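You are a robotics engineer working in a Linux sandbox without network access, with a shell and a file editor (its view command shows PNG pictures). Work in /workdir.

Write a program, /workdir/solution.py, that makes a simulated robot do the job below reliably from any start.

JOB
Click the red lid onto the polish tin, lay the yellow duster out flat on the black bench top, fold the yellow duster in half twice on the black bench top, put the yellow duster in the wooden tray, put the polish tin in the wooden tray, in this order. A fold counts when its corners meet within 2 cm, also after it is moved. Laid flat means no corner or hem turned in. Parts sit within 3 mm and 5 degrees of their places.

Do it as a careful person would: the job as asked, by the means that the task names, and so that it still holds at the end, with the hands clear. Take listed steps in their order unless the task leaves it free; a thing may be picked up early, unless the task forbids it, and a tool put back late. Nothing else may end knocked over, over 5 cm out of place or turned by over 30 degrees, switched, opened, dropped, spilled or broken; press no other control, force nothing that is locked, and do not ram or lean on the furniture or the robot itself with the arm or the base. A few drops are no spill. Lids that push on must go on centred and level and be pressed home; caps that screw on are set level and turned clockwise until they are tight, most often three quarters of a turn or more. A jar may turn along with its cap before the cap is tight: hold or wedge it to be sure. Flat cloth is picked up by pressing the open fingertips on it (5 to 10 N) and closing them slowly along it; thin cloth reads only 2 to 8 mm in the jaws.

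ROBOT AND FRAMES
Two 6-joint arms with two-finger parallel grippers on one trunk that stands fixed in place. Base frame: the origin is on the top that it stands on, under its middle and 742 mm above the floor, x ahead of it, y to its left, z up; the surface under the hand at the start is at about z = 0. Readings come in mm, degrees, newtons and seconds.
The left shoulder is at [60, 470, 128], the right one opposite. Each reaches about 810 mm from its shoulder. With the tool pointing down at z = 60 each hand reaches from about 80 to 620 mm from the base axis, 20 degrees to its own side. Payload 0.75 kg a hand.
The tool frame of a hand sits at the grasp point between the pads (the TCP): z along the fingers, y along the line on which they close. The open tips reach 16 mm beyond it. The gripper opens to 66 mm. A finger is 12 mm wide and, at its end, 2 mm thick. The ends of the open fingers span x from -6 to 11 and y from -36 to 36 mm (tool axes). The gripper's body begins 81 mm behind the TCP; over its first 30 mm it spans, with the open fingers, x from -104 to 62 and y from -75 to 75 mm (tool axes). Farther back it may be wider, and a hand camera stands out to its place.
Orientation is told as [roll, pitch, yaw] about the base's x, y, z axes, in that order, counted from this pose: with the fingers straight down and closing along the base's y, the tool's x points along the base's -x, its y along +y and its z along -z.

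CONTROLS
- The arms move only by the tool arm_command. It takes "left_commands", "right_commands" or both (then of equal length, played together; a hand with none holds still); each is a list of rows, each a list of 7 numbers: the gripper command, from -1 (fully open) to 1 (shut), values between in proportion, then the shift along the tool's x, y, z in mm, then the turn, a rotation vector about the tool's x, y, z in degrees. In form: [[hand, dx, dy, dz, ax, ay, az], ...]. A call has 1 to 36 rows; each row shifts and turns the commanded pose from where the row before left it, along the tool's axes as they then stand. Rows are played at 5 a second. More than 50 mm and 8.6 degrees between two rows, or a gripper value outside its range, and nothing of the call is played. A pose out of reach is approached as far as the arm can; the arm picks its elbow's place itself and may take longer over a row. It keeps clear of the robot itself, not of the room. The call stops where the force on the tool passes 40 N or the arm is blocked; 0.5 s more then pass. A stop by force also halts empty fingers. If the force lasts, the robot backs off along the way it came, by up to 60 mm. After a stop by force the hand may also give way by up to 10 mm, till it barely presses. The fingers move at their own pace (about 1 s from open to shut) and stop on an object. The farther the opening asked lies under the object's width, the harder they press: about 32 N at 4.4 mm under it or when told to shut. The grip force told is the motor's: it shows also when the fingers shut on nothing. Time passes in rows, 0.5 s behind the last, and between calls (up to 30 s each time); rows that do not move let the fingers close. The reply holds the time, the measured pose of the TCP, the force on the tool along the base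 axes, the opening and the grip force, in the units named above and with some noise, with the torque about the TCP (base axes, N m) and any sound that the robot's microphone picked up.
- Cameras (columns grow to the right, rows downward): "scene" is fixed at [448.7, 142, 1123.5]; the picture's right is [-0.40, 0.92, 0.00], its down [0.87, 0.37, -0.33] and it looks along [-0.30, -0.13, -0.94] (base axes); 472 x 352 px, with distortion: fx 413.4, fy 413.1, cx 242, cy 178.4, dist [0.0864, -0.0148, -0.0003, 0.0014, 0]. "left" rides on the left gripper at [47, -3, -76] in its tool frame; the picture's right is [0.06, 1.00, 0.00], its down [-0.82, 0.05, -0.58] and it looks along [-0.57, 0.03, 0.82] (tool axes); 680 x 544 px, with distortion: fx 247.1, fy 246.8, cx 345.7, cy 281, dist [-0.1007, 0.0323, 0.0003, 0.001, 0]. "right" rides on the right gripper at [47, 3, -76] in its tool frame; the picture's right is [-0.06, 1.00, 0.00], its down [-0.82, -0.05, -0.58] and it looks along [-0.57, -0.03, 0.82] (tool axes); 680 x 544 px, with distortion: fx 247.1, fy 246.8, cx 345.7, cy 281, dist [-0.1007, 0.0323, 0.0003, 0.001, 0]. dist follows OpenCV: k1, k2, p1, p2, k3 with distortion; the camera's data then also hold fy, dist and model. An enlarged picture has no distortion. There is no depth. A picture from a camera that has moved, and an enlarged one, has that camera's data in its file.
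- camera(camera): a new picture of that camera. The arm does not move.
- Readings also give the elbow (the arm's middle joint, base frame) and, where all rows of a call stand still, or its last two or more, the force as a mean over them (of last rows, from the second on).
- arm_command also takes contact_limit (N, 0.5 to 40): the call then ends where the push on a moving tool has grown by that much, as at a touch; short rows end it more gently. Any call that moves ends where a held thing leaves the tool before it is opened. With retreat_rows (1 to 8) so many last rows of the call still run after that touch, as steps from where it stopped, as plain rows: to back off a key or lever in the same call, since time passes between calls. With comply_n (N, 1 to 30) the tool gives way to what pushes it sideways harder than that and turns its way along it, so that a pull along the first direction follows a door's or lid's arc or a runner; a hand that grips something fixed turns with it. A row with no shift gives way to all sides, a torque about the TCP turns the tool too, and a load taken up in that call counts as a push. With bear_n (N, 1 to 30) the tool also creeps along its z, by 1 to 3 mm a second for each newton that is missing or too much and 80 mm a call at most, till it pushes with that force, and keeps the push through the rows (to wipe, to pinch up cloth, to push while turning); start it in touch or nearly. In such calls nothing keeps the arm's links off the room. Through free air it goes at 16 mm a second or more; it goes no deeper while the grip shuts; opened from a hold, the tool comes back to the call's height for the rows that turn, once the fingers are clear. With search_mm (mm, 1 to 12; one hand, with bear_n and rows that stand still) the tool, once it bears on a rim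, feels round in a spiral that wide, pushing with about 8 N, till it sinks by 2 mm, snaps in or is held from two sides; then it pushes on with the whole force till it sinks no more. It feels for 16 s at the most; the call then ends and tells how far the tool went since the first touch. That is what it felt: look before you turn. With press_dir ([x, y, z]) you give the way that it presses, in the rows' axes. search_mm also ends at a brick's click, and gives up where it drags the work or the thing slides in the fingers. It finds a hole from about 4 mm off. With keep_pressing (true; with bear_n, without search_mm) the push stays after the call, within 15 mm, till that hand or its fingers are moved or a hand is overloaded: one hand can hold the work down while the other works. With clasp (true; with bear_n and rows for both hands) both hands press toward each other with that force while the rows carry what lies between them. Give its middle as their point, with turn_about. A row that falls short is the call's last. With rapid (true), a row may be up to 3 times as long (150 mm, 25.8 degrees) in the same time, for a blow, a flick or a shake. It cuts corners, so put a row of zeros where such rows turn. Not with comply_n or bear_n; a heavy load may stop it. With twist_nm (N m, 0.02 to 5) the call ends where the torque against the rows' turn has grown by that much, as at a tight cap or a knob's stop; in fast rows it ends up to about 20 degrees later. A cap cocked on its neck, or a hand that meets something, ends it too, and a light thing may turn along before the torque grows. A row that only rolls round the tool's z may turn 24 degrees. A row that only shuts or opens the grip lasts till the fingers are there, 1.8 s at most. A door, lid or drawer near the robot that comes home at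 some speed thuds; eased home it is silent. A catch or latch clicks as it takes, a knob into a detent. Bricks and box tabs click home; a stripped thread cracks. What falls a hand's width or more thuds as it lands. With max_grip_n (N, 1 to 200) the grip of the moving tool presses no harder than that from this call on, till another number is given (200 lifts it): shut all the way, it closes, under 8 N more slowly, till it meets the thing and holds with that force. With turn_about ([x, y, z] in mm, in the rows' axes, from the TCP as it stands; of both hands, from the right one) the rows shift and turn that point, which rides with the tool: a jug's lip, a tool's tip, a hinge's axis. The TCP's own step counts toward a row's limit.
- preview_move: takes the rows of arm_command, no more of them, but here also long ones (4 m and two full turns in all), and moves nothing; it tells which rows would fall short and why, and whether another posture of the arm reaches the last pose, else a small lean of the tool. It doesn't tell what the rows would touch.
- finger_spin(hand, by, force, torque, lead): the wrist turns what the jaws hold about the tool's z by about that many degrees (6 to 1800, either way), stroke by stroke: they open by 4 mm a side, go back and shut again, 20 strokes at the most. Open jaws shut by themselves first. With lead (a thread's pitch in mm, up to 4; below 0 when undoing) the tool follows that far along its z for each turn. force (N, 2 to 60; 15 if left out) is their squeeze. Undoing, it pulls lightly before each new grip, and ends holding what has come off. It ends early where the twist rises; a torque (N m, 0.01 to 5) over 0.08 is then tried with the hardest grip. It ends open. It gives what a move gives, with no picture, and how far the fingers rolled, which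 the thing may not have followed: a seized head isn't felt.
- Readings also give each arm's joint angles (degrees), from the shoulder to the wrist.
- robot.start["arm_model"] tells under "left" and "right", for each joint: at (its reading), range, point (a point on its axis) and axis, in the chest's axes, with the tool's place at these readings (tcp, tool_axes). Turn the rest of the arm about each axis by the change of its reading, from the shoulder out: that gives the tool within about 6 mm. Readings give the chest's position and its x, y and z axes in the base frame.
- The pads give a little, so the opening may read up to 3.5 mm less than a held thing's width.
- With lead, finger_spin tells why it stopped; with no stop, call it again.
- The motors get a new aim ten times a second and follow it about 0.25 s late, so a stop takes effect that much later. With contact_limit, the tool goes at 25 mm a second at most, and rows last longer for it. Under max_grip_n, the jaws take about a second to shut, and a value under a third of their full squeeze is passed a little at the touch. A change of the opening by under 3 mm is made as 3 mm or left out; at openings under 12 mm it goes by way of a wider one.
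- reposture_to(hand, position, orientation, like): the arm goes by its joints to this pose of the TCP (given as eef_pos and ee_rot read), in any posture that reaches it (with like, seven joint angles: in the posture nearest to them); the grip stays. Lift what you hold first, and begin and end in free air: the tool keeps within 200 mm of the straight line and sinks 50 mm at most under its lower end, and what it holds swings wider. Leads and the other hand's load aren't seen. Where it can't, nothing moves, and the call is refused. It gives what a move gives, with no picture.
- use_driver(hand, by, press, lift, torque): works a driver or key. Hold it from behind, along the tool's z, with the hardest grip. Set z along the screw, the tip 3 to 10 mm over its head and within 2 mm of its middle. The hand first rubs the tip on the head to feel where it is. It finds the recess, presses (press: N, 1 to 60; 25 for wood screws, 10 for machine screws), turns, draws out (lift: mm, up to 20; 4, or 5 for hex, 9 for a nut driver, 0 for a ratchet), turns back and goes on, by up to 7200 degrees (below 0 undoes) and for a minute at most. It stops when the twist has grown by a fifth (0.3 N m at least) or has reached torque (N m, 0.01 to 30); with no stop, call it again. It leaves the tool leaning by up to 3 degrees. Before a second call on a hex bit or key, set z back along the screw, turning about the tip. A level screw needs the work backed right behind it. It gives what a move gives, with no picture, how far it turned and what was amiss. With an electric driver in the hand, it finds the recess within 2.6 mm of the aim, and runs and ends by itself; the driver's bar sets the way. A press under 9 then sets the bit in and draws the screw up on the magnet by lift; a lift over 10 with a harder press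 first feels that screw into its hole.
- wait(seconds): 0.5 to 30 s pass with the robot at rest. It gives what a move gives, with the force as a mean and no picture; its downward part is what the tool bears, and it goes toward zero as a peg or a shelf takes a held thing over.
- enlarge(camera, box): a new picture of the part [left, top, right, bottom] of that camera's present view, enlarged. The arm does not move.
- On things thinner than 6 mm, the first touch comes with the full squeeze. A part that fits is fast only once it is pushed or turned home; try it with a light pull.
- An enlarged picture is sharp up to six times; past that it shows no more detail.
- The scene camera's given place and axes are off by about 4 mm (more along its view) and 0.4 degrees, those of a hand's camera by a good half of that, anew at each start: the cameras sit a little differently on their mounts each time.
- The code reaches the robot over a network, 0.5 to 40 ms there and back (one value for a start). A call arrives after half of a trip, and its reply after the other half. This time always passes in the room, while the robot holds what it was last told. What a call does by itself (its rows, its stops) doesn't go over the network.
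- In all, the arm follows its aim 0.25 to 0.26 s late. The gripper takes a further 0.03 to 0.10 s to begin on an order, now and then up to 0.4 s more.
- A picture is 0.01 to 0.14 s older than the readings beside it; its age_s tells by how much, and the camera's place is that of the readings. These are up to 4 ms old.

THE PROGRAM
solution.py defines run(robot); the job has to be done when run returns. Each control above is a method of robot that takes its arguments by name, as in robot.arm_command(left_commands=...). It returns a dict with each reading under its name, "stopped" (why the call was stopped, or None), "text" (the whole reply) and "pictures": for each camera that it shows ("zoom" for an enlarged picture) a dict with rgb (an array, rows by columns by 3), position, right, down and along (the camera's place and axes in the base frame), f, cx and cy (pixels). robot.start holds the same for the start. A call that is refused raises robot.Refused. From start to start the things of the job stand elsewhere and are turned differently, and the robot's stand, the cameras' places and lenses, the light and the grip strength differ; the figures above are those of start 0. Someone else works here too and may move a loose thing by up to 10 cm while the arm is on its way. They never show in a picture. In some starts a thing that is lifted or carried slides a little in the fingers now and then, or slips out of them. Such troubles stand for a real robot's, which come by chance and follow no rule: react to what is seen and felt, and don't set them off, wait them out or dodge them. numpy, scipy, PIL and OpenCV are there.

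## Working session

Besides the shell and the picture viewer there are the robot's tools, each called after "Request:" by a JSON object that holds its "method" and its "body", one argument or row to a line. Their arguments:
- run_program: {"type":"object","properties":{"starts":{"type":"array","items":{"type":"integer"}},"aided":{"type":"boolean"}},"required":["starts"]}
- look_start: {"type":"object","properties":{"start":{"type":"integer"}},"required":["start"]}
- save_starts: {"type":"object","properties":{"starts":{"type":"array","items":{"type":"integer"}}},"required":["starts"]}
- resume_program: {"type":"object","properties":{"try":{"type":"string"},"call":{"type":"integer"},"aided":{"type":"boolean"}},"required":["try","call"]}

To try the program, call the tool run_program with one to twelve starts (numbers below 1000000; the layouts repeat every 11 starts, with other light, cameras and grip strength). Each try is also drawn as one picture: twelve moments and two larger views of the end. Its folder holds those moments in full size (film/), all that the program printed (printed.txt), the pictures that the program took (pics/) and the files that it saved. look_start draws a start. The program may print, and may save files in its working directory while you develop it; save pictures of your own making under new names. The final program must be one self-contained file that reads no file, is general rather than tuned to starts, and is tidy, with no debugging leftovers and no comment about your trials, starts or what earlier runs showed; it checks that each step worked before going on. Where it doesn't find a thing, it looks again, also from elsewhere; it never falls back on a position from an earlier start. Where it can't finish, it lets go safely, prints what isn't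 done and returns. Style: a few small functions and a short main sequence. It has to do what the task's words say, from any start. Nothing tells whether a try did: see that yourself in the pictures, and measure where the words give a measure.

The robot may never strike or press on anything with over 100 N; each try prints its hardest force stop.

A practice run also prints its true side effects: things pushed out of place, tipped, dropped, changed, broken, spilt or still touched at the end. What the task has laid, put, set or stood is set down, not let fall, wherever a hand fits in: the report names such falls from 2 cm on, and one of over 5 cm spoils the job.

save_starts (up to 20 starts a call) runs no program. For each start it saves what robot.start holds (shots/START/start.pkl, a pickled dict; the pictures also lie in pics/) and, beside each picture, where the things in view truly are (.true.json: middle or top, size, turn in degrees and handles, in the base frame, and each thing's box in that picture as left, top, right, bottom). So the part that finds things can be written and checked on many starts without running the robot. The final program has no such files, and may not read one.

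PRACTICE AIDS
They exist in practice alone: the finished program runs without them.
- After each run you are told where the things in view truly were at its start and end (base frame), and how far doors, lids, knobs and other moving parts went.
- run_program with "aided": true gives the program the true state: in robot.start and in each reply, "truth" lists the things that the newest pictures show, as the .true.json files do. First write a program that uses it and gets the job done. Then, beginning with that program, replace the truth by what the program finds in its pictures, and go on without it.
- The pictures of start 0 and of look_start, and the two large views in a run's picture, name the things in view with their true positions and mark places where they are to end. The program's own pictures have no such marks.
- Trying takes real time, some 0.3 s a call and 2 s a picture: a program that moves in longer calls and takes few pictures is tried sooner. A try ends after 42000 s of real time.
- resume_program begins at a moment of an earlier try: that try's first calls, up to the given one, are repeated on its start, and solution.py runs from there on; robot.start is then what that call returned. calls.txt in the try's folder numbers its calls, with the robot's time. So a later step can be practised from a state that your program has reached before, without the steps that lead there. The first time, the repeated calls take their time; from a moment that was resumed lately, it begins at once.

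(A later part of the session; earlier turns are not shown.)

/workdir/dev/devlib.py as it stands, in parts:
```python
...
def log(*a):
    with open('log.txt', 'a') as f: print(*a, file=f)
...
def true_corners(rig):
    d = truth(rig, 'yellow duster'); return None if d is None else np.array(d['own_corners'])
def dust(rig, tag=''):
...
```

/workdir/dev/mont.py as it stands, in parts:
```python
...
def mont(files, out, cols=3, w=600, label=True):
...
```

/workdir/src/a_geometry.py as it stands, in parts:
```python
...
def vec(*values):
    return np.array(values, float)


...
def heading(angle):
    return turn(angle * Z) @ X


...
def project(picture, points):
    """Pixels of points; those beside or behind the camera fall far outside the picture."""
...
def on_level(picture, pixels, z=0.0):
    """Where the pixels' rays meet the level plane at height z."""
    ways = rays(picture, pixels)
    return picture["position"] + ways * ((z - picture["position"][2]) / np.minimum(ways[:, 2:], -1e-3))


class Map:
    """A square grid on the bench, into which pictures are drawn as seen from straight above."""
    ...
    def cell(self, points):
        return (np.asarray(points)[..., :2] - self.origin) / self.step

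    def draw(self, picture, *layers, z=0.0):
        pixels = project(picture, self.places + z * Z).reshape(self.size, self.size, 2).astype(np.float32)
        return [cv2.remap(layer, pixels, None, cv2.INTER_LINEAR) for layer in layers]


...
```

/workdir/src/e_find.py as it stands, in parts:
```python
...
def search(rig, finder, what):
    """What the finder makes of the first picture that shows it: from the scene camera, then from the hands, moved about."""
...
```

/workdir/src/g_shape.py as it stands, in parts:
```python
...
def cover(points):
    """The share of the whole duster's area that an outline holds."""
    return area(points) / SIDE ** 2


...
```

Request:
{"method": "run_program", "body": {
  "starts": [0,1,2,3,4,5,6,7,8,9,10,16],
  "aided": true
}}

```text
start 0: the program ran to its end; ended at 668 s after 411 calls; force stops 0; side effects: none; picture: runs/035_start0/film.png
truly, at the start (base frame, mm): polish tin middle [277.0, -281.0, 18.0], turned 155.0 degrees; polish tin lid middle [351.0, -390.0, 7.0], turned 147.0 degrees; yellow duster middle [-152.0, -170.0, 23.0], its own corners [[-109.0, -198.0, 1.0], [-106.0, -56.0, 2.0], [-104.0, -203.0, 45.0], [-201.0, -278.0, 1.0]], 23% lying open; black bench top top [90.0, -100.0, 0.0], turned 90.0 degrees; wooden tray top [218.0, 224.0, 6.0], turned 96.0 degrees; wooden tray middle [218.0, 224.0, 14.0], turned 96.0 degrees
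truly, at the end (base frame, mm): polish tin middle [284.0, -538.0, 18.0], turned 112.0 degrees; polish tin lid middle [284.0, -538.0, 33.0], turned 128.0 degrees; yellow duster middle [243.0, -170.0, 3.0], its own corners [[83.0, -24.0, 1.0], [376.0, -31.0, 1.0], [392.0, -304.0, 1.0], [107.0, -284.0, 9.0]], 87% lying open; black bench top top [90.0, -100.0, 0.0], turned 90.0 degrees; wooden tray top [218.0, 224.0, 6.0], turned 96.0 degrees; wooden tray middle [218.0, 224.0, 14.0], turned 96.0 degrees
Stopped, as time is up: the duster is not folded and in the tray; the tin is not in the tray

start 1: the program ran to its end; ended at 660 s after 406 calls; force stops 0; side effects: none; picture: runs/035_start1/film.png
truly, at the start (base frame, mm): polish tin middle [333.0, -314.0, 18.0], turned 115.0 degrees; polish tin lid middle [255.0, -461.0, 7.0], turned 87.0 degrees; yellow duster middle [-141.0, -60.0, 23.0], its own corners [[-80.0, -84.0, 1.0], [-99.0, 50.0, 2.0], [-107.0, -101.0, 10.0], [-190.0, -172.0, 1.0]], 22% lying open; black bench top top [90.0, 0.0, 0.0], turned 90.0 degrees; wooden tray top [145.0, 232.0, 6.0], turned 97.0 degrees; wooden tray middle [145.0, 232.0, 14.0], turned 97.0 degrees
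truly, at the end (base frame, mm): polish tin middle [280.0, -533.0, 18.0], turned 85.0 degrees; polish tin lid middle [280.0, -533.0, 33.0], turned 79.0 degrees; yellow duster middle [246.0, -92.0, 4.0], its own corners [[403.0, 66.0, 6.0], [377.0, -245.0, 1.0], [80.0, -230.0, 16.0], [185.0, -45.0, 1.0]], 84% lying open; black bench top top [90.0, 0.0, 0.0], turned 90.0 degrees; wooden tray top [145.0, 232.0, 6.0], turned 97.0 degrees; wooden tray middle [145.0, 232.0, 14.0], turned 97.0 degrees
Stopped, as time is up: the duster is not folded and in the tray; the tin is not in the tray

start 2: the program ran to its end; ended at 665 s after 416 calls; force stops 0; side effects: none; picture: runs/035_start2/film.png
truly, at the start (base frame, mm): polish tin middle [290.0, -128.0, 18.0], turned 77.0 degrees; polish tin lid middle [280.0, -232.0, 7.0], turned 141.0 degrees; yellow duster middle [-142.0, -60.0, 20.0], its own corners [[-95.0, -93.0, 1.0], [-82.0, 40.0, 2.0], [-134.0, -115.0, 33.0], [-145.0, -173.0, 1.0]], 24% lying open; black bench top top [90.0, 0.0, 0.0], turned 90.0 degrees; wooden tray top [203.0, 213.0, 6.0], turned 86.0 degrees; wooden tray middle [203.0, 213.0, 14.0], turned 86.0 degrees
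truly, at the end (base frame, mm): polish tin middle [279.0, -538.0, 18.0], turned 22.0 degrees; polish tin lid middle [279.0, -538.0, 33.0], turned 94.0 degrees; yellow duster middle [262.0, -120.0, 7.0], its own corners [[369.0, -247.0, 1.0], [331.0, -11.0, 1.0], [148.0, -1.0, 1.0], [216.0, -248.0, 1.0]], 68% lying open; black bench top top [90.0, 0.0, 0.0], turned 90.0 degrees; wooden tray top [202.0, 213.0, 6.0], turned 86.0 degrees; wooden tray middle [202.0, 213.0, 14.0], turned 86.0 degrees
Stopped, as time is up: the duster is not folded and in the tray; the tin is not in the tray

start 3: the program ran to its end; ended at 666 s after 408 calls; force stops 0; side effects: none; picture: runs/035_start3/film.png
truly, at the start (base frame, mm): polish tin middle [287.0, -219.0, 18.0], turned -111.0 degrees; polish tin lid middle [325.0, -465.0, 7.0], turned -121.0 degrees; yellow duster middle [-170.0, -111.0, 25.0], its own corners [[-115.0, -114.0, 1.0], [-190.0, -9.0, 2.0], [-115.0, -147.0, 24.0], [-171.0, -222.0, 1.0]], 18% lying open; black bench top top [90.0, -100.0, 0.0], turned 90.0 degrees; wooden tray top [78.0, 219.0, 6.0], turned 95.0 degrees
truly, at the end (base frame, mm): polish tin middle [283.0, -536.0, 18.0], turned -159.0 degrees; polish tin lid middle [283.0, -536.0, 33.0], turned -124.0 degrees; yellow duster middle [232.0, -169.0, 3.0], its own corners [[391.0, -16.0, 1.0], [105.0, -30.0, 4.0], [79.0, -317.0, 1.0], [380.0, -327.0, 1.0]], 91% lying open; black bench top top [90.0, -100.0, 0.0], turned 90.0 degrees; wooden tray top [78.0, 219.0, 6.0], turned 95.0 degrees; wooden tray middle [78.0, 219.0, 14.0], turned 95.0 degrees
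Stopped, as time is up: the duster is not folded and in the tray; the tin is not in the tray

start 4: the program ran to its end; ended at 675 s after 410 calls; force stops 1, the hardest at 45 N; side effects: none; picture: runs/035_start4/film.png
truly, at the start (base frame, mm): polish tin middle [314.0, -193.0, 18.0], turned 44.0 degrees; polish tin lid middle [216.0, -525.0, 7.0], turned -7.0 degrees; yellow duster middle [-140.0, -101.0, 24.0], its own corners [[-86.0, -123.0, 1.0], [-107.0, 2.0, 2.0], [-109.0, -140.0, 25.0], [-179.0, -208.0, 1.0]], 19% lying open; black bench top top [90.0, -100.0, 0.0], turned 90.0 degrees; wooden tray top [213.0, 179.0, 6.0], turned 85.0 degrees; wooden tray middle [213.0, 179.0, 14.0], turned 85.0 degrees
truly, at the end (base frame, mm): polish tin middle [281.0, -542.0, 18.0], turned -4.0 degrees; polish tin lid middle [281.0, -542.0, 33.0], turned 11.0 degrees; yellow duster middle [236.0, -182.0, 2.0], its own corners [[94.0, -18.0, 16.0], [79.0, -312.0, 1.0], [378.0, -350.0, 1.0], [398.0, -42.0, 1.0]], 94% lying open; black bench top top [90.0, -100.0, 0.0], turned 90.0 degrees; wooden tray top [213.0, 183.0, 6.0], turned 86.0 degrees; wooden tray middle [213.0, 183.0, 14.0], turned 86.0 degrees
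Stopped, as time is up: the duster is not folded and in the tray; the tin is not in the tray

start 5: the program ran to its end; ended at 655 s after 416 calls; force stops 0; side effects: none; picture: runs/035_start5/film.png
truly, at the start (base frame, mm): polish tin middle [343.0, -540.0, 18.0], turned 112.0 degrees; polish tin lid middle [269.0, -383.0, 7.0], turned -113.0 degrees; yellow duster middle [-134.0, -170.0, 24.0], its own corners [[-75.0, -199.0, 1.0], [-100.0, -77.0, 2.0], [-114.0, -216.0, 42.0], [-145.0, -284.0, 1.0]], 21% lying open; black bench top top [90.0, -100.0, 0.0], turned 90.0 degrees; wooden tray top [188.0, 238.0, 6.0], turned 107.0 degrees; wooden tray middle [188.0, 238.0, 14.0], turned 107.0 degrees
truly, at the end (base frame, mm): polish tin middle [348.0, -637.0, 18.0], turned 111.0 degrees; polish tin lid middle [348.0, -637.0, 33.0], turned -174.0 degrees; yellow duster middle [265.0, -250.0, 13.0], its own corners [[210.0, -51.0, 1.0], [318.0, -295.0, 1.0], [363.0, -433.0, 13.0], [277.0, -283.0, 1.0]], 38% lying open; black bench top top [90.0, -100.0, 0.0], turned 90.0 degrees; wooden tray top [188.0, 236.0, 6.0], turned 107.0 degrees; wooden tray middle [188.0, 236.0, 14.0], turned 107.0 degrees
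Stopped, as time is up: the duster is not folded and in the tray; the tin is not in the tray

start 6: the program ran to its end; ended at 665 s after 429 calls; force stops 0; side effects: none; picture: runs/035_start6/film.png
truly, at the start (base frame, mm): polish tin middle [251.0, -212.0, 18.0], turned 168.0 degrees; polish tin lid middle [300.0, -333.0, 7.0], turned -88.0 degrees; yellow duster middle [-196.0, -110.0, 25.0], its own corners [[-164.0, -148.0, 1.0], [-145.0, -19.0, 2.0], [-147.0, -116.0, 59.0], [-212.0, -218.0, 7.0]], 18% lying open; black bench top top [90.0, -100.0, 0.0], turned 90.0 degrees; wooden tray top [73.0, 220.0, 6.0], turned 91.0 degrees
truly, at the end (base frame, mm): polish tin middle [278.0, -539.0, 18.0], turned 113.0 degrees; polish tin lid middle [278.0, -539.0, 33.0], turned -120.0 degrees; yellow duster middle [227.0, -159.0, 2.0], its own corners [[107.0, -49.0, 1.0], [377.0, -5.0, 5.0], [381.0, -315.0, 1.0], [79.0, -312.0, 1.0]], 96% lying open; black bench top top [90.0, -100.0, 0.0], turned 90.0 degrees; wooden tray top [73.0, 220.0, 6.0], turned 91.0 degrees; wooden tray middle [73.0, 220.0, 14.0], turned 91.0 degrees
Stopped, as time is up: the duster is not folded and in the tray; the tin is not in the tray

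start 7: the program ran to its end; ended at 673 s after 438 calls; force stops 0; side effects: none; picture: runs/035_start7/film.png
truly, at the start (base frame, mm): polish tin middle [100.0, 133.0, 18.0], turned 92.0 degrees; polish tin lid middle [64.0, 254.0, 7.0], turned 35.0 degrees; yellow duster middle [487.0, 30.0, 22.0], its own corners [[431.0, 61.0, 1.0], [433.0, -67.0, 2.0], [540.0, 110.0, 29.0], [514.0, 144.0, 1.0]], 23% lying open; black bench top top [260.0, -50.0, 0.0], turned -90.0 degrees; wooden tray top [235.0, -248.0, 6.0], turned -97.0 degrees; wooden tray middle [235.0, -248.0, 14.0], turned -97.0 degrees
truly, at the end (base frame, mm): yellow duster middle [223.0, 143.0, 4.0], its own corners [[389.0, 25.0, 1.0], [89.0, 26.0, 13.0], [55.0, 212.0, 11.0], [301.0, 187.0, 24.0]], 68% lying open; black bench top top [260.0, -50.0, 0.0], turned -90.0 degrees; wooden tray top [235.0, -248.0, 6.0], turned -97.0 degrees; wooden tray middle [235.0, -248.0, 14.0], turned -97.0 degrees
Stopped, as time is up: the duster is not folded and in the tray; the tin is not in the tray

start 8: the program ran to its end; ended at 670 s after 423 calls; force stops 0; side effects: none; picture: runs/035_start8/film.png
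truly, at the start (base frame, mm): polish tin middle [337.0, -382.0, 18.0], turned -163.0 degrees; polish tin lid middle [313.0, -189.0, 7.0], turned -130.0 degrees; yellow duster middle [-141.0, -80.0, 25.0], its own corners [[-93.0, -109.0, 1.0], [-103.0, 23.0, 2.0], [-108.0, -115.0, 35.0], [-178.0, -186.0, 1.0]], 20% lying open; black bench top top [90.0, 0.0, 0.0], turned 90.0 degrees; wooden tray top [132.0, 213.0, 6.0], turned 95.0 degrees; wooden tray middle [132.0, 213.0, 14.0], turned 95.0 degrees
truly, at the end (base frame, mm): polish tin middle [280.0, -538.0, 18.0], turned -180.0 degrees; polish tin lid middle [280.0, -538.0, 33.0], turned -178.0 degrees; yellow duster middle [321.0, -120.0, 6.0], its own corners [[381.0, -326.0, 9.0], [195.0, -122.0, 14.0], [423.0, 59.0, -6.0], [180.0, -107.0, 17.0]], 49% lying open; black bench top top [90.0, 0.0, 0.0], turned 90.0 degrees; wooden tray top [132.0, 213.0, 6.0], turned 95.0 degrees; wooden tray middle [132.0, 213.0, 14.0], turned 95.0 degrees
Stopped, as time is up: the duster is not folded and in the tray; the tin is not in the tray

start 9: the program ran to its end; ended at 647 s after 401 calls; force stops 0; side effects: none; picture: runs/035_start9/film.png
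truly, at the start (base frame, mm): polish tin middle [309.0, -303.0, 18.0], turned 141.0 degrees; polish tin lid middle [295.0, -422.0, 7.0], turned -18.0 degrees; yellow duster middle [-132.0, -77.0, 25.0], its own corners [[-83.0, -110.0, 1.0], [-99.0, 26.0, 2.0], [-110.0, -138.0, 14.0], [-179.0, -189.0, 1.0]], 20% lying open; black bench top top [90.0, 0.0, 0.0], turned 90.0 degrees; wooden tray top [206.0, 222.0, 6.0], turned 104.0 degrees; wooden tray middle [206.0, 222.0, 14.0], turned 104.0 degrees
truly, at the end (base frame, mm): polish tin middle [282.0, -541.0, 18.0], turned 106.0 degrees; polish tin lid middle [282.0, -541.0, 33.0], turned -32.0 degrees; yellow duster middle [246.0, -148.0, 4.0], its own corners [[86.0, -302.0, 2.0], [400.0, -292.0, 1.0], [382.0, -11.0, 25.0], [93.0, -11.0, 1.0]], 89% lying open; black bench top top [90.0, 0.0, 0.0], turned 90.0 degrees; wooden tray top [206.0, 222.0, 6.0], turned 104.0 degrees; wooden tray middle [206.0, 222.0, 14.0], turned 104.0 degrees
Stopped, as time is up: the duster is not folded and in the tray; the tin is not in the tray

start 10: the program ran to its end; ended at 666 s after 405 calls; force stops 1, the hardest at 41 N; side effects: none; picture: runs/035_start10/film.png
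truly, at the start (base frame, mm): polish tin middle [343.0, -267.0, 18.0], turned 96.0 degrees; polish tin lid middle [268.0, -511.0, 7.0], turned 130.0 degrees; yellow duster middle [-189.0, -143.0, 22.0], its own corners [[-142.0, -154.0, 1.0], [-171.0, -23.0, 1.0], [-146.0, -175.0, 12.0], [-155.0, -261.0, 1.0]], 23% lying open; black bench top top [90.0, -100.0, 0.0], turned 90.0 degrees; wooden tray top [189.0, 247.0, 6.0], turned 99.0 degrees; wooden tray middle [189.0, 247.0, 14.0], turned 99.0 degrees
truly, at the end (base frame, mm): polish tin middle [274.0, -543.0, 18.0], turned 61.0 degrees; polish tin lid middle [274.0, -543.0, 33.0], turned 142.0 degrees; yellow duster middle [277.0, -257.0, 10.0], its own corners [[153.0, -94.0, 9.0], [235.0, -225.0, 13.0], [363.0, -408.0, 39.0], [266.0, -275.0, 1.0]], 41% lying open; black bench top top [90.0, -100.0, 0.0], turned 90.0 degrees; wooden tray top [189.0, 247.0, 6.0], turned 99.0 degrees; wooden tray middle [189.0, 247.0, 14.0], turned 99.0 degrees
Stopped, as time is up: the duster is not folded and in the tray; the tin is not in the tray

start 16: the program ran to its end; ended at 655 s after 396 calls; force stops 0; side effects: none; picture: runs/035_start16/film.png
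truly, at the start (base frame, mm): polish tin middle [343.0, -540.0, 18.0], turned 112.0 degrees; polish tin lid middle [269.0, -383.0, 7.0], turned -113.0 degrees; yellow duster middle [-135.0, -170.0, 24.0], its own corners [[-75.0, -199.0, 1.0], [-100.0, -77.0, 2.0], [-114.0, -216.0, 42.0], [-145.0, -284.0, 1.0]], 21% lying open; black bench top top [90.0, -100.0, 0.0], turned 90.0 degrees; wooden tray top [188.0, 237.0, 6.0], turned 107.0 degrees; wooden tray middle [188.0, 237.0, 14.0], turned 107.0 degrees
truly, at the end (base frame, mm): polish tin middle [345.0, -541.0, 18.0], turned 111.0 degrees; polish tin lid middle [345.0, -541.0, 33.0], turned -154.0 degrees; yellow duster middle [241.0, -139.0, 4.0], its own corners [[388.0, -20.0, 1.0], [154.0, -50.0, 3.0], [86.0, -288.0, 1.0], [368.0, -261.0, 2.0]], 82% lying open; black bench top top [90.0, -100.0, 0.0], turned 90.0 degrees; wooden tray top [188.0, 237.0, 6.0], turned 107.0 degrees; wooden tray middle [188.0, 237.0, 14.0], turned 107.0 degrees
Stopped, as time is up: the duster is not folded and in the tray; the tin is not in the tray
```

```bash
cd /workdir; ls -d runs/035*
```

```text
runs/035_start0
runs/035_start1
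runs/035_start10
runs/035_start16
runs/035_start2
runs/035_start3
runs/035_start4
runs/035_start5
runs/035_start6
runs/035_start7
runs/035_start8
runs/035_start9
```

```bash
cd /workdir; cut -c1-230 runs/035_start3/log.txt | head -120; grep -c fold_once runs/035_*/log.txt
```

```text
> put_lid_on t=2 right [1.6 0.  0. ]
< put_lid_on True
> press_lid t=38 right
< press_lid True
   tin t=50 [ 287.2 -226.3   38.5] [285.0, -221.0, 33.0]
> move_tin t=50 right [ 287.2 -226.3   38.5] [ 280. -540.    0.] 12
   tin t=66 [ 285.1 -543.2   38.5] [283.0, -536.0, 33.0]
   duster LIE 1 t=66 cover=0.174 sides=[ 99.6 174.   93.9 129.3] frame=[119.6 217.6] [[-115, -114, 1], [-190, -9, 2], [-115, -147, 24], [-171, -222, 1]] open 0.18 top 63.0 pairs 129 all 214
   duster LIE 2 t=66 cover=0.168 sides=[ 81.6 169.6  92.3 154.6] frame=[118.7 210.2] [[-115, -114, 1], [-190, -9, 2], [-115, -147, 24], [-171, -222, 1]] open 0.18 top 63.0 pairs 129 all 214
> fetch t=66 .
   duster LIE 3 t=97 cover=0.176 sides=[230.   13.  254.2  54.8] frame=[255.7 102. ] [[287, 8, 1], [166, -204, 1], [251, -1, 41], [272, -68, 1]] open 0.2 top 53.0 pairs 224 all 244
> draw_out t=97 . [240. -10.   0.] Pinch(opening=38, force=10, slant=0)
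   pinch t=106 (38, 10, 0) True right at [ 190.8 -203.1] closing 72 lean 0 w=2.9
   duster LIE 4 t=122 cover=0.429 sides=[176.2 321.4  88.1 236.2] frame=[183.7 336.3] [[310, -143, 1], [361, -372, 1], [263, -247, 1], [138, -173, 8]] open 0.43 top 58.0 pairs 175 all 299
   pinch t=150 (38, 10, 0) True left at [ 174.6 -206.2] closing 44 lean 36 w=2.5 right at [ 361.9 -404.1] closing 44 lean 0 w=2.9
> lay_down t=150
   duster hang w=[2.2, 2.9] [[518, -153, 76], [485, -341, 288], [501, -189, 127], [487, 11, 292]] open 0.2 top 326.0 pairs 273 all 352
   duster LIE 5 t=165 cover=0.509 sides=[309.5  74.8 283.4 278.8] frame=[290.8 285.8] [[344, -143, 1], [142, -337, 1], [288, -188, 1], [101, 14, 11]] open 0.53 top 30.0 pairs 280 all 354
   pinch t=188 (38, 10, 0) True left at [ 326.1 -164. ] closing 46 lean 32 w=2.5 right at [ 131.9 -330.5] closing 136 lean 0 w=2.5
> lay_down t=188
   duster hang w=[2.5, 2.5] [[21, -58, 327], [29, -276, 302], [54, -249, 18], [35, 22, 86]] open 0.15 top 347.0 pairs 280 all 368
   duster LIE 6 t=205 cover=0.901 sides=[302.5 299.1 262.  282. ] frame=[313.8 308.3] [[386, -34, 1], [361, -281, 1], [64, -287, 4], [111, 17, 11]] open 0.9 top 30.0 pairs 297 all 410
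   pinch t=221 (38, 10, 0) True left at [126.   -4.8] closing -8 lean 0 w=2.5 right at [  86.9 -284.5] closing 172 lean 0 w=2.5
> lay_down t=221
   duster hang w=[2.5, 2.5] [[495, 14, 47], [470, -261, 44], [486, -309, 285], [494, -20, 292]] open 0.1 top 326.0 pairs 247 all 401
   duster LIE 7 t=237 cover=0.972 sides=[299.5 302.5 303.5 302.8] frame=[318.2 309.4] [[400, -8, 1], [381, -316, 1], [76, -300, 4], [91, -3, 9]] open 0.97 top 13.0 pairs 309 all 436
   pinch t=254 (38, 10, 0) True left at [390.5 -33.9] closing 89 lean 10 w=2.2 right at [101.3 -28.1] closing 89 lean 0 w=2.9
> lay_down t=254
   duster hang w=[2.2, 2.9] [[503, -32, 303], [489, -34, 41], [489, -332, 38], [478, -325, 294]] open 0.11 top 321.0 pairs 262 all 401
   duster LIE 8 t=272 cover=0.986 sides=[300.4 288.9 310.6 302.1] frame=[319.1 317.2] [[84, -9, 1], [393, -17, 1], [384, -329, 4], [102, -315, 1]] open 0.98 top 23.0 pairs 309 all 439
   pinch t=291 (38, 10, 0) True left at [379.7 -44.6] closing 88 lean 12 w=2.9 right at [ 89.  -36.9] closing 88 lean 0 w=2.5
> lay_down t=291
   duster hang w=[2.9, 2.5] [[488, -314, 280], [499, -31, 295], [504, 9, 49], [484, -291, 27]] open 0.09 top 329.0 pairs 254 all 397
   STOP t=302 stopped in row 5 (left hand): the arm was blocked (arm near the robot's body); the commanded pose is now the measured one {'left': (array([ 81.3, -21.8,  20.7]), [1.2, -9.4, 2.4]), 'right': (array([  92.5, -310.7,   
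   duster LIE 9 t=307 cover=1.000 sides=[308.6 303.7 307.  312.6] frame=[316.  319.6] [[77, -317, 1], [72, -12, 1], [381, 1, 5], [385, -308, 10]] open 0.99 top 10.0 pairs 309 all 440
> fold_once t=307 .
   pinch t=325 (44, 10, 0) True left at [224.9 -13.1] closing 1 lean 0 w=2.2 right at [ 232.  -312.1] closing -179 lean 0 w=1.8
> lay_down t=325
   duster hang w=[2.2, 1.8] [[387, -222, 23], [79, -238, 45], [75, -237, 31], [381, -212, 23]] open 0.13 top 182.0 pairs 15 all 312
< fold_once True
   duster LIE 10 t=340 cover=0.489 sides=[318.  140.9 315.4 146.7] frame=[321.9 154. ] [[396, -163, 3], [83, -162, 4], [78, -163, 1], [393, -159, 1]] open 0.5 top 16.0 pairs 6 all 318
> fold_again t=340 .
   pinch t=356 (46, 21, 28) True left at [234.8 -37.3] closing -0 lean 30 w=3.6 right at [ 234.4 -148.6] closing 180 lean 30 w=3.2
> lay_down t=356
   duster hang w=[3.6, 3.2] [[119, -156, 25], [107, -145, 31], [110, -156, 23], [112, -151, 25]] open 0.07 top 182.0 pairs 14 all 17
< fold_again True
   duster LIE 11 t=369 cover=0.254 sides=[152.9 158.3 153.  154.2] frame=[159.9 172. ] [[189, -153, 1], [167, -143, 1], [169, -148, 1], [173, -144, 1]] open 0.26 top 26.0 pairs 18 all 24
   duster LIE 12 t=369 cover=0.255 sides=[153.  158.4 147.9 160.4] frame=[160.5 172.2] [[189, -153, 1], [167, -143, 1], [169, -148, 1], [173, -144, 1]] open 0.26 top 26.0 pairs 18 all 24
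   pinch t=388 (38, 10, 0) True left at [186.4 -22.6] closing 80 lean 24 w=2.9 right at [313.7 -41.5] closing 80 lean 0 w=4.3
> lay_down t=388
   duster hang w=[2.9, 2.2] [[65, -123, 135], [14, -16, 213], [14, -23, 186], [21, -115, 154]] open 0.12 top 340.0 pairs 49 all 142
   duster LIE 13 t=404 cover=0.298 sides=[143.1 151.2 187.1 139.6] frame=[205.6 205.7] [[194, -177, 4], [250, -35, 3], [226, -31, 1], [196, -110, 6]] open 0.3 top 33.0 pairs 67 all 153
> draw_out t=404 . [355.9 -95.5  15.4] Pinch(opening=38, force=10, slant=0)
   pinch t=420 (38, 10, 0) True right at [248.8 -48.5] closing 148 lean 0 w=2.5
   duster LIE 14 t=434 cover=0.359 sides=[108.5 266.9 103.8 327.6] frame=[173.2 339.5] [[210, -204, 28], [357, -393, 22], [193, -178, 6], [320, -85, 8]] open 0.37 top 35.0 pairs 240 all 311
   pinch t=456 (38, 10, 0) True left at [ 292.9 -181.7] closing 18 lean 30 w=2.2 right at [ 353.7 -397.3] closing 18 lean 0 w=1.8
> lay_down t=456
   duster hang w=[2.2, 1.8] [[38, -148, 20], [64, -253, 302], [-22, 16, 253], [19, 73, 127]] open 0.18 top 326.0 pairs 287 all 373
   duster LIE 15 t=472 cover=0.636 sides=[273.4 302.2 298.7 135.5] frame=[300.2 304.1] [[76, -115, 6], [352, -241, 8], [281, 34, 27], [256, 96, 1]] open 0.64 top 27.0 pairs 285 all 350
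   STOP t=491 stopped in row 3 (left hand): the held thing left the tool; the commanded pose is now the measured one {'left': (array([ 96.9, -99.7,   7.1]), [-0.1, 4.5, 0.0]), 'right': (array([ 319. , -236.9,   10.4]), [0.3, -0.4,
   pinch t=491 (38, 10, 0) False left at [  95.  -102.9] closing 61 lean 0 w=0.0 right at [ 325.1 -231.2] closing 61 lean 0 w=2.2
   duster LIE 16 t=498 cover=0.652 sides=[280.6 301.8 292.4 141.6] frame=[299.7 303.2] [[72, -119, 4], [347, -247, 6], [279, 23, 27], [257, 96, 1]] open 0.66 top 27.0 pairs 284 all 355
   pinch t=516 (42, 12, 0) True left at [  94.5 -103.1] closing 65 lean 0 w=2.5 right at [ 326.2 -219.2] closing 65 lean 0 w=2.9
> lay_down t=516
   duster hang w=[2.5, 2.9] [[499, -25, 272], [477, -299, 321], [491, -161, 94], [506, -46, 36]] open 0.11 top 328.0 pairs 266 all 382
   duster LIE 17 t=532 cover=0.733 sides=[288.4 293.6 209.3 302.3] frame=[299.3 306.8] [[86, -16, 2], [90, -295, 27], [331, -159, 11], [390, -41, 1]] open 0.72 top 27.0 pairs 280 all 394
   pinch t=550 (38, 10, 0) True left at [ 98.5 -41.1] closing 85 lean 0 w=2.5 right at [375.6 -64.3] closing 85 lean 0 w=2.2
> lay_down t=550
   duster hang w=[2.5, 2.2] [[31, -5, 301], [16, -42, 52], [35, -301, 33], [63, -282, 300]] open 0.14 top 326.0 pairs 269 all 399
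   duster LIE 18 t=566 cover=0.883 sides=[278.6 307.  295.2 284.2] frame=[300.8 314.9] [[368, -10, 2], [94, -11, 12], [90, -320, 1], [385, -301, 1]] open 0.87 top 29.0 pairs 296 all 416
   pinch t=584 (38, 10, 0) True left at [116.8 -24.3] closing -2 lean 0 w=2.9 right at [ 110.4 -312.8] closing 178 lean 0 w=1.8
> lay_down t=584
   duster hang w=[2.9, 1.8] [[512, -3, 56], [496, -23, 304], [475, -322, 282], [488, -311, 53]] open 0.12 top 332.0 pairs 249 all 393
   duster LIE 19 t=600 cover=0.869 sides=[311.8 250.5 305.4 275.4] frame=[318.9 280.5] [[388, -16, 1], [103, -26, 1], [149, -322, 5], [378, -329, 1]] open 0.87 top 22.0 pairs 285 all 409
   pinch t=617 (38, 10, 0) True left at [365.6 -32.2] closing -2 lean 2 w=2.5 right at [ 355.3 -321.8] closing 178 lean 0 w=1.8
> lay_down t=617
   duster hang w=[2.5, 1.8] [[28, -8, 295], [48, -23, 19], [56, -324, 23], [34, -291, 279]] open 0.1 top 311.0 pairs 277 all 418
   duster LIE 20 t=633 cover=0.972 sides=[296.7 307.4 267.4 310.2] frame=[315.8 320. ] [[376, 1, 1], [74, -17, 14], [77, -325, 1], [344, -261, 1]] open 0.97 top 15.0 pairs 303 all 442
   pinch t=651 (38, 10, 0) True left at [ 96.4 -29.8] closing 0 lean 0 w=2.9 right at [  97.8 -319.6] closing -180 lean 0 w=2.5
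> lay_down t=651
   duster hang w=[2.9, 2.5] [[503, 9, 52], [495, -21, 295], [487, -313, 290], [463, -284, 49]] open 0.1 top 327.0 pairs 245 all 401
runs/035_start0/log.txt:0
runs/035_start1/log.txt:0
runs/035_start10/log.txt:0
runs/035_start16/log.txt:0
runs/035_start2/log.txt:0
runs/035_start3/log.txt:2
runs/035_start4/log.txt:0
runs/035_start5/log.txt:2
runs/035_start6/log.txt:0
runs/035_start7/log.txt:0
runs/035_start8/log.txt:0
runs/035_start9/log.txt:0
```

```bash
cd /workdir; cat dev/seq.py
```

```text
import sys,glob,pickle,re
sys.path.insert(0,'dev'); from mont import mont
exec(''.join(open(f).read() for f in sorted(glob.glob('src/[a-e]_*.py'))))
def top(pic,C=None,half=250,mid=(240,-150),step=2.0,label=''):
    s=1
    if C is not None and C[:,1].mean()>20: s=-1
    M=Map((mid[0],mid[1]*s),half,step); im=M.draw(pic,pic['rgb'],z=3)[0][...,::-1].copy()
    if C is not None:
        for c in C:
            p=on_level(pic,project(pic,c),3)[0]; cv2.circle(im,tuple(np.int32(M.cell(p))),4,(0,255,0) if c[2]<6 else (255,0,0),1)
    im=im.transpose(1,0,2)[::-1,::-1].copy()   # x up, y left
    cv2.putText(im,label,(3,14),0,0.45,(255,255,255),1); return im
if __name__=='__main__':
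    run=sys.argv[1]; ims=[]; lo,hi=int(sys.argv[2]),int(sys.argv[3])
    for n in sys.argv[4:]:
        for k in range(lo,hi+1):
            try: pic=pickle.load(open(f'runs/{run}_start{n}/k_{k}lie.pkl','rb')); pts,C=pickle.load(open(f'runs/{run}_start{n}/t_{k}lie.pkl','rb')); ims.append(top(pic,C,label=f'{n}:{k} {area(pts)/992:.0f}%'))
            except FileNotFoundError: ims.append(np.zeros((250,250,3),np.uint8))
    mont(ims,'v/a.png',hi-lo+1,250)
```

```bash
cd /workdir; cat > dev/seq.py <<'E'
import sys,glob,pickle,re
sys.path.insert(0,'dev'); from mont import mont
exec(''.join(open(f).read() for f in sorted(glob.glob('src/[a-h]_*.py'))))
def load(run,n,k):
    pic=pickle.load(open(f'runs/{run}_start{n}/k_{k:02d}lie.pkl','rb')); pts,T,cal=pickle.load(open(f'runs/{run}_start{n}/t_{k:02d}lie.pkl','rb')); return pic,pts,T
def pinches(run,n,k):
    s=open(f'runs/{run}_start{n}/log.txt').read(); m=re.search(rf'LIE {k} .*?\n(.*?)(duster LIE|$)',s,re.S)
    return [(float(a),float(b),float(c),float(w)) for a,b,c,w in re.findall(r'at \[ *([-\d.]+) +([-\d.]+) *\] closing ([-\d]+) lean \d+ w=([\d.]+)',m.group(1))] if m else []
def top(pic,T=None,half=225,mid=(235,-170),step=2.2,label='',grips=(),s=1):
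    C=None if T is None else np.array(T['own_corners'])
    M=Map((mid[0],mid[1]*s),half,step); im=M.draw(pic,pic['rgb'],z=3)[0][...,::-1].copy()
    if C is not None:
        for c in C:
            p=on_level(pic,project(pic,c),3)[0]; cv2.circle(im,tuple(np.int32(M.cell(p))),int(8/step)+1,(0,255,0) if c[2]<6 else (255,0,0),1)
    for x,y,c,w in grips: cv2.line(im,*[tuple(np.int32(M.cell(vec(x,y,0)+d*heading(c)))) for d in (-20,20)],(0,0,255) if w>0.6 else (255,0,255),2)
    im=im.transpose(1,0,2)[::-1,::-1].copy()   # x up, y left
    cv2.putText(im,label,(3,14),0,0.45,(255,255,255),1); return im
if __name__=='__main__':
    run=sys.argv[1]; ims=[]; lo,hi=int(sys.argv[2]),int(sys.argv[3]); cols=min(hi-lo+1,10); w=min(2000//cols,450)
    for n in sys.argv[4:]:
        for k in range(lo,hi+1):
            try: pic,pts,T=load(run,n,k); ims.append(top(pic,T,step=450/w,label=f'{n}:{k} {cover(pts):.2f}',grips=pinches(run,n,k),s=-1 if int(n)%11==7 else 1))
            except FileNotFoundError: ims.append(np.zeros((w,w,3),np.uint8))
    mont(ims,'v/a.png',cols,w)
E
python3 dev/seq.py 035 3 22 0 1 2 4; cp v/a.png v/b.png; python3 dev/seq.py 035 3 22 6 7 9 16
```

```text
(no output)
```

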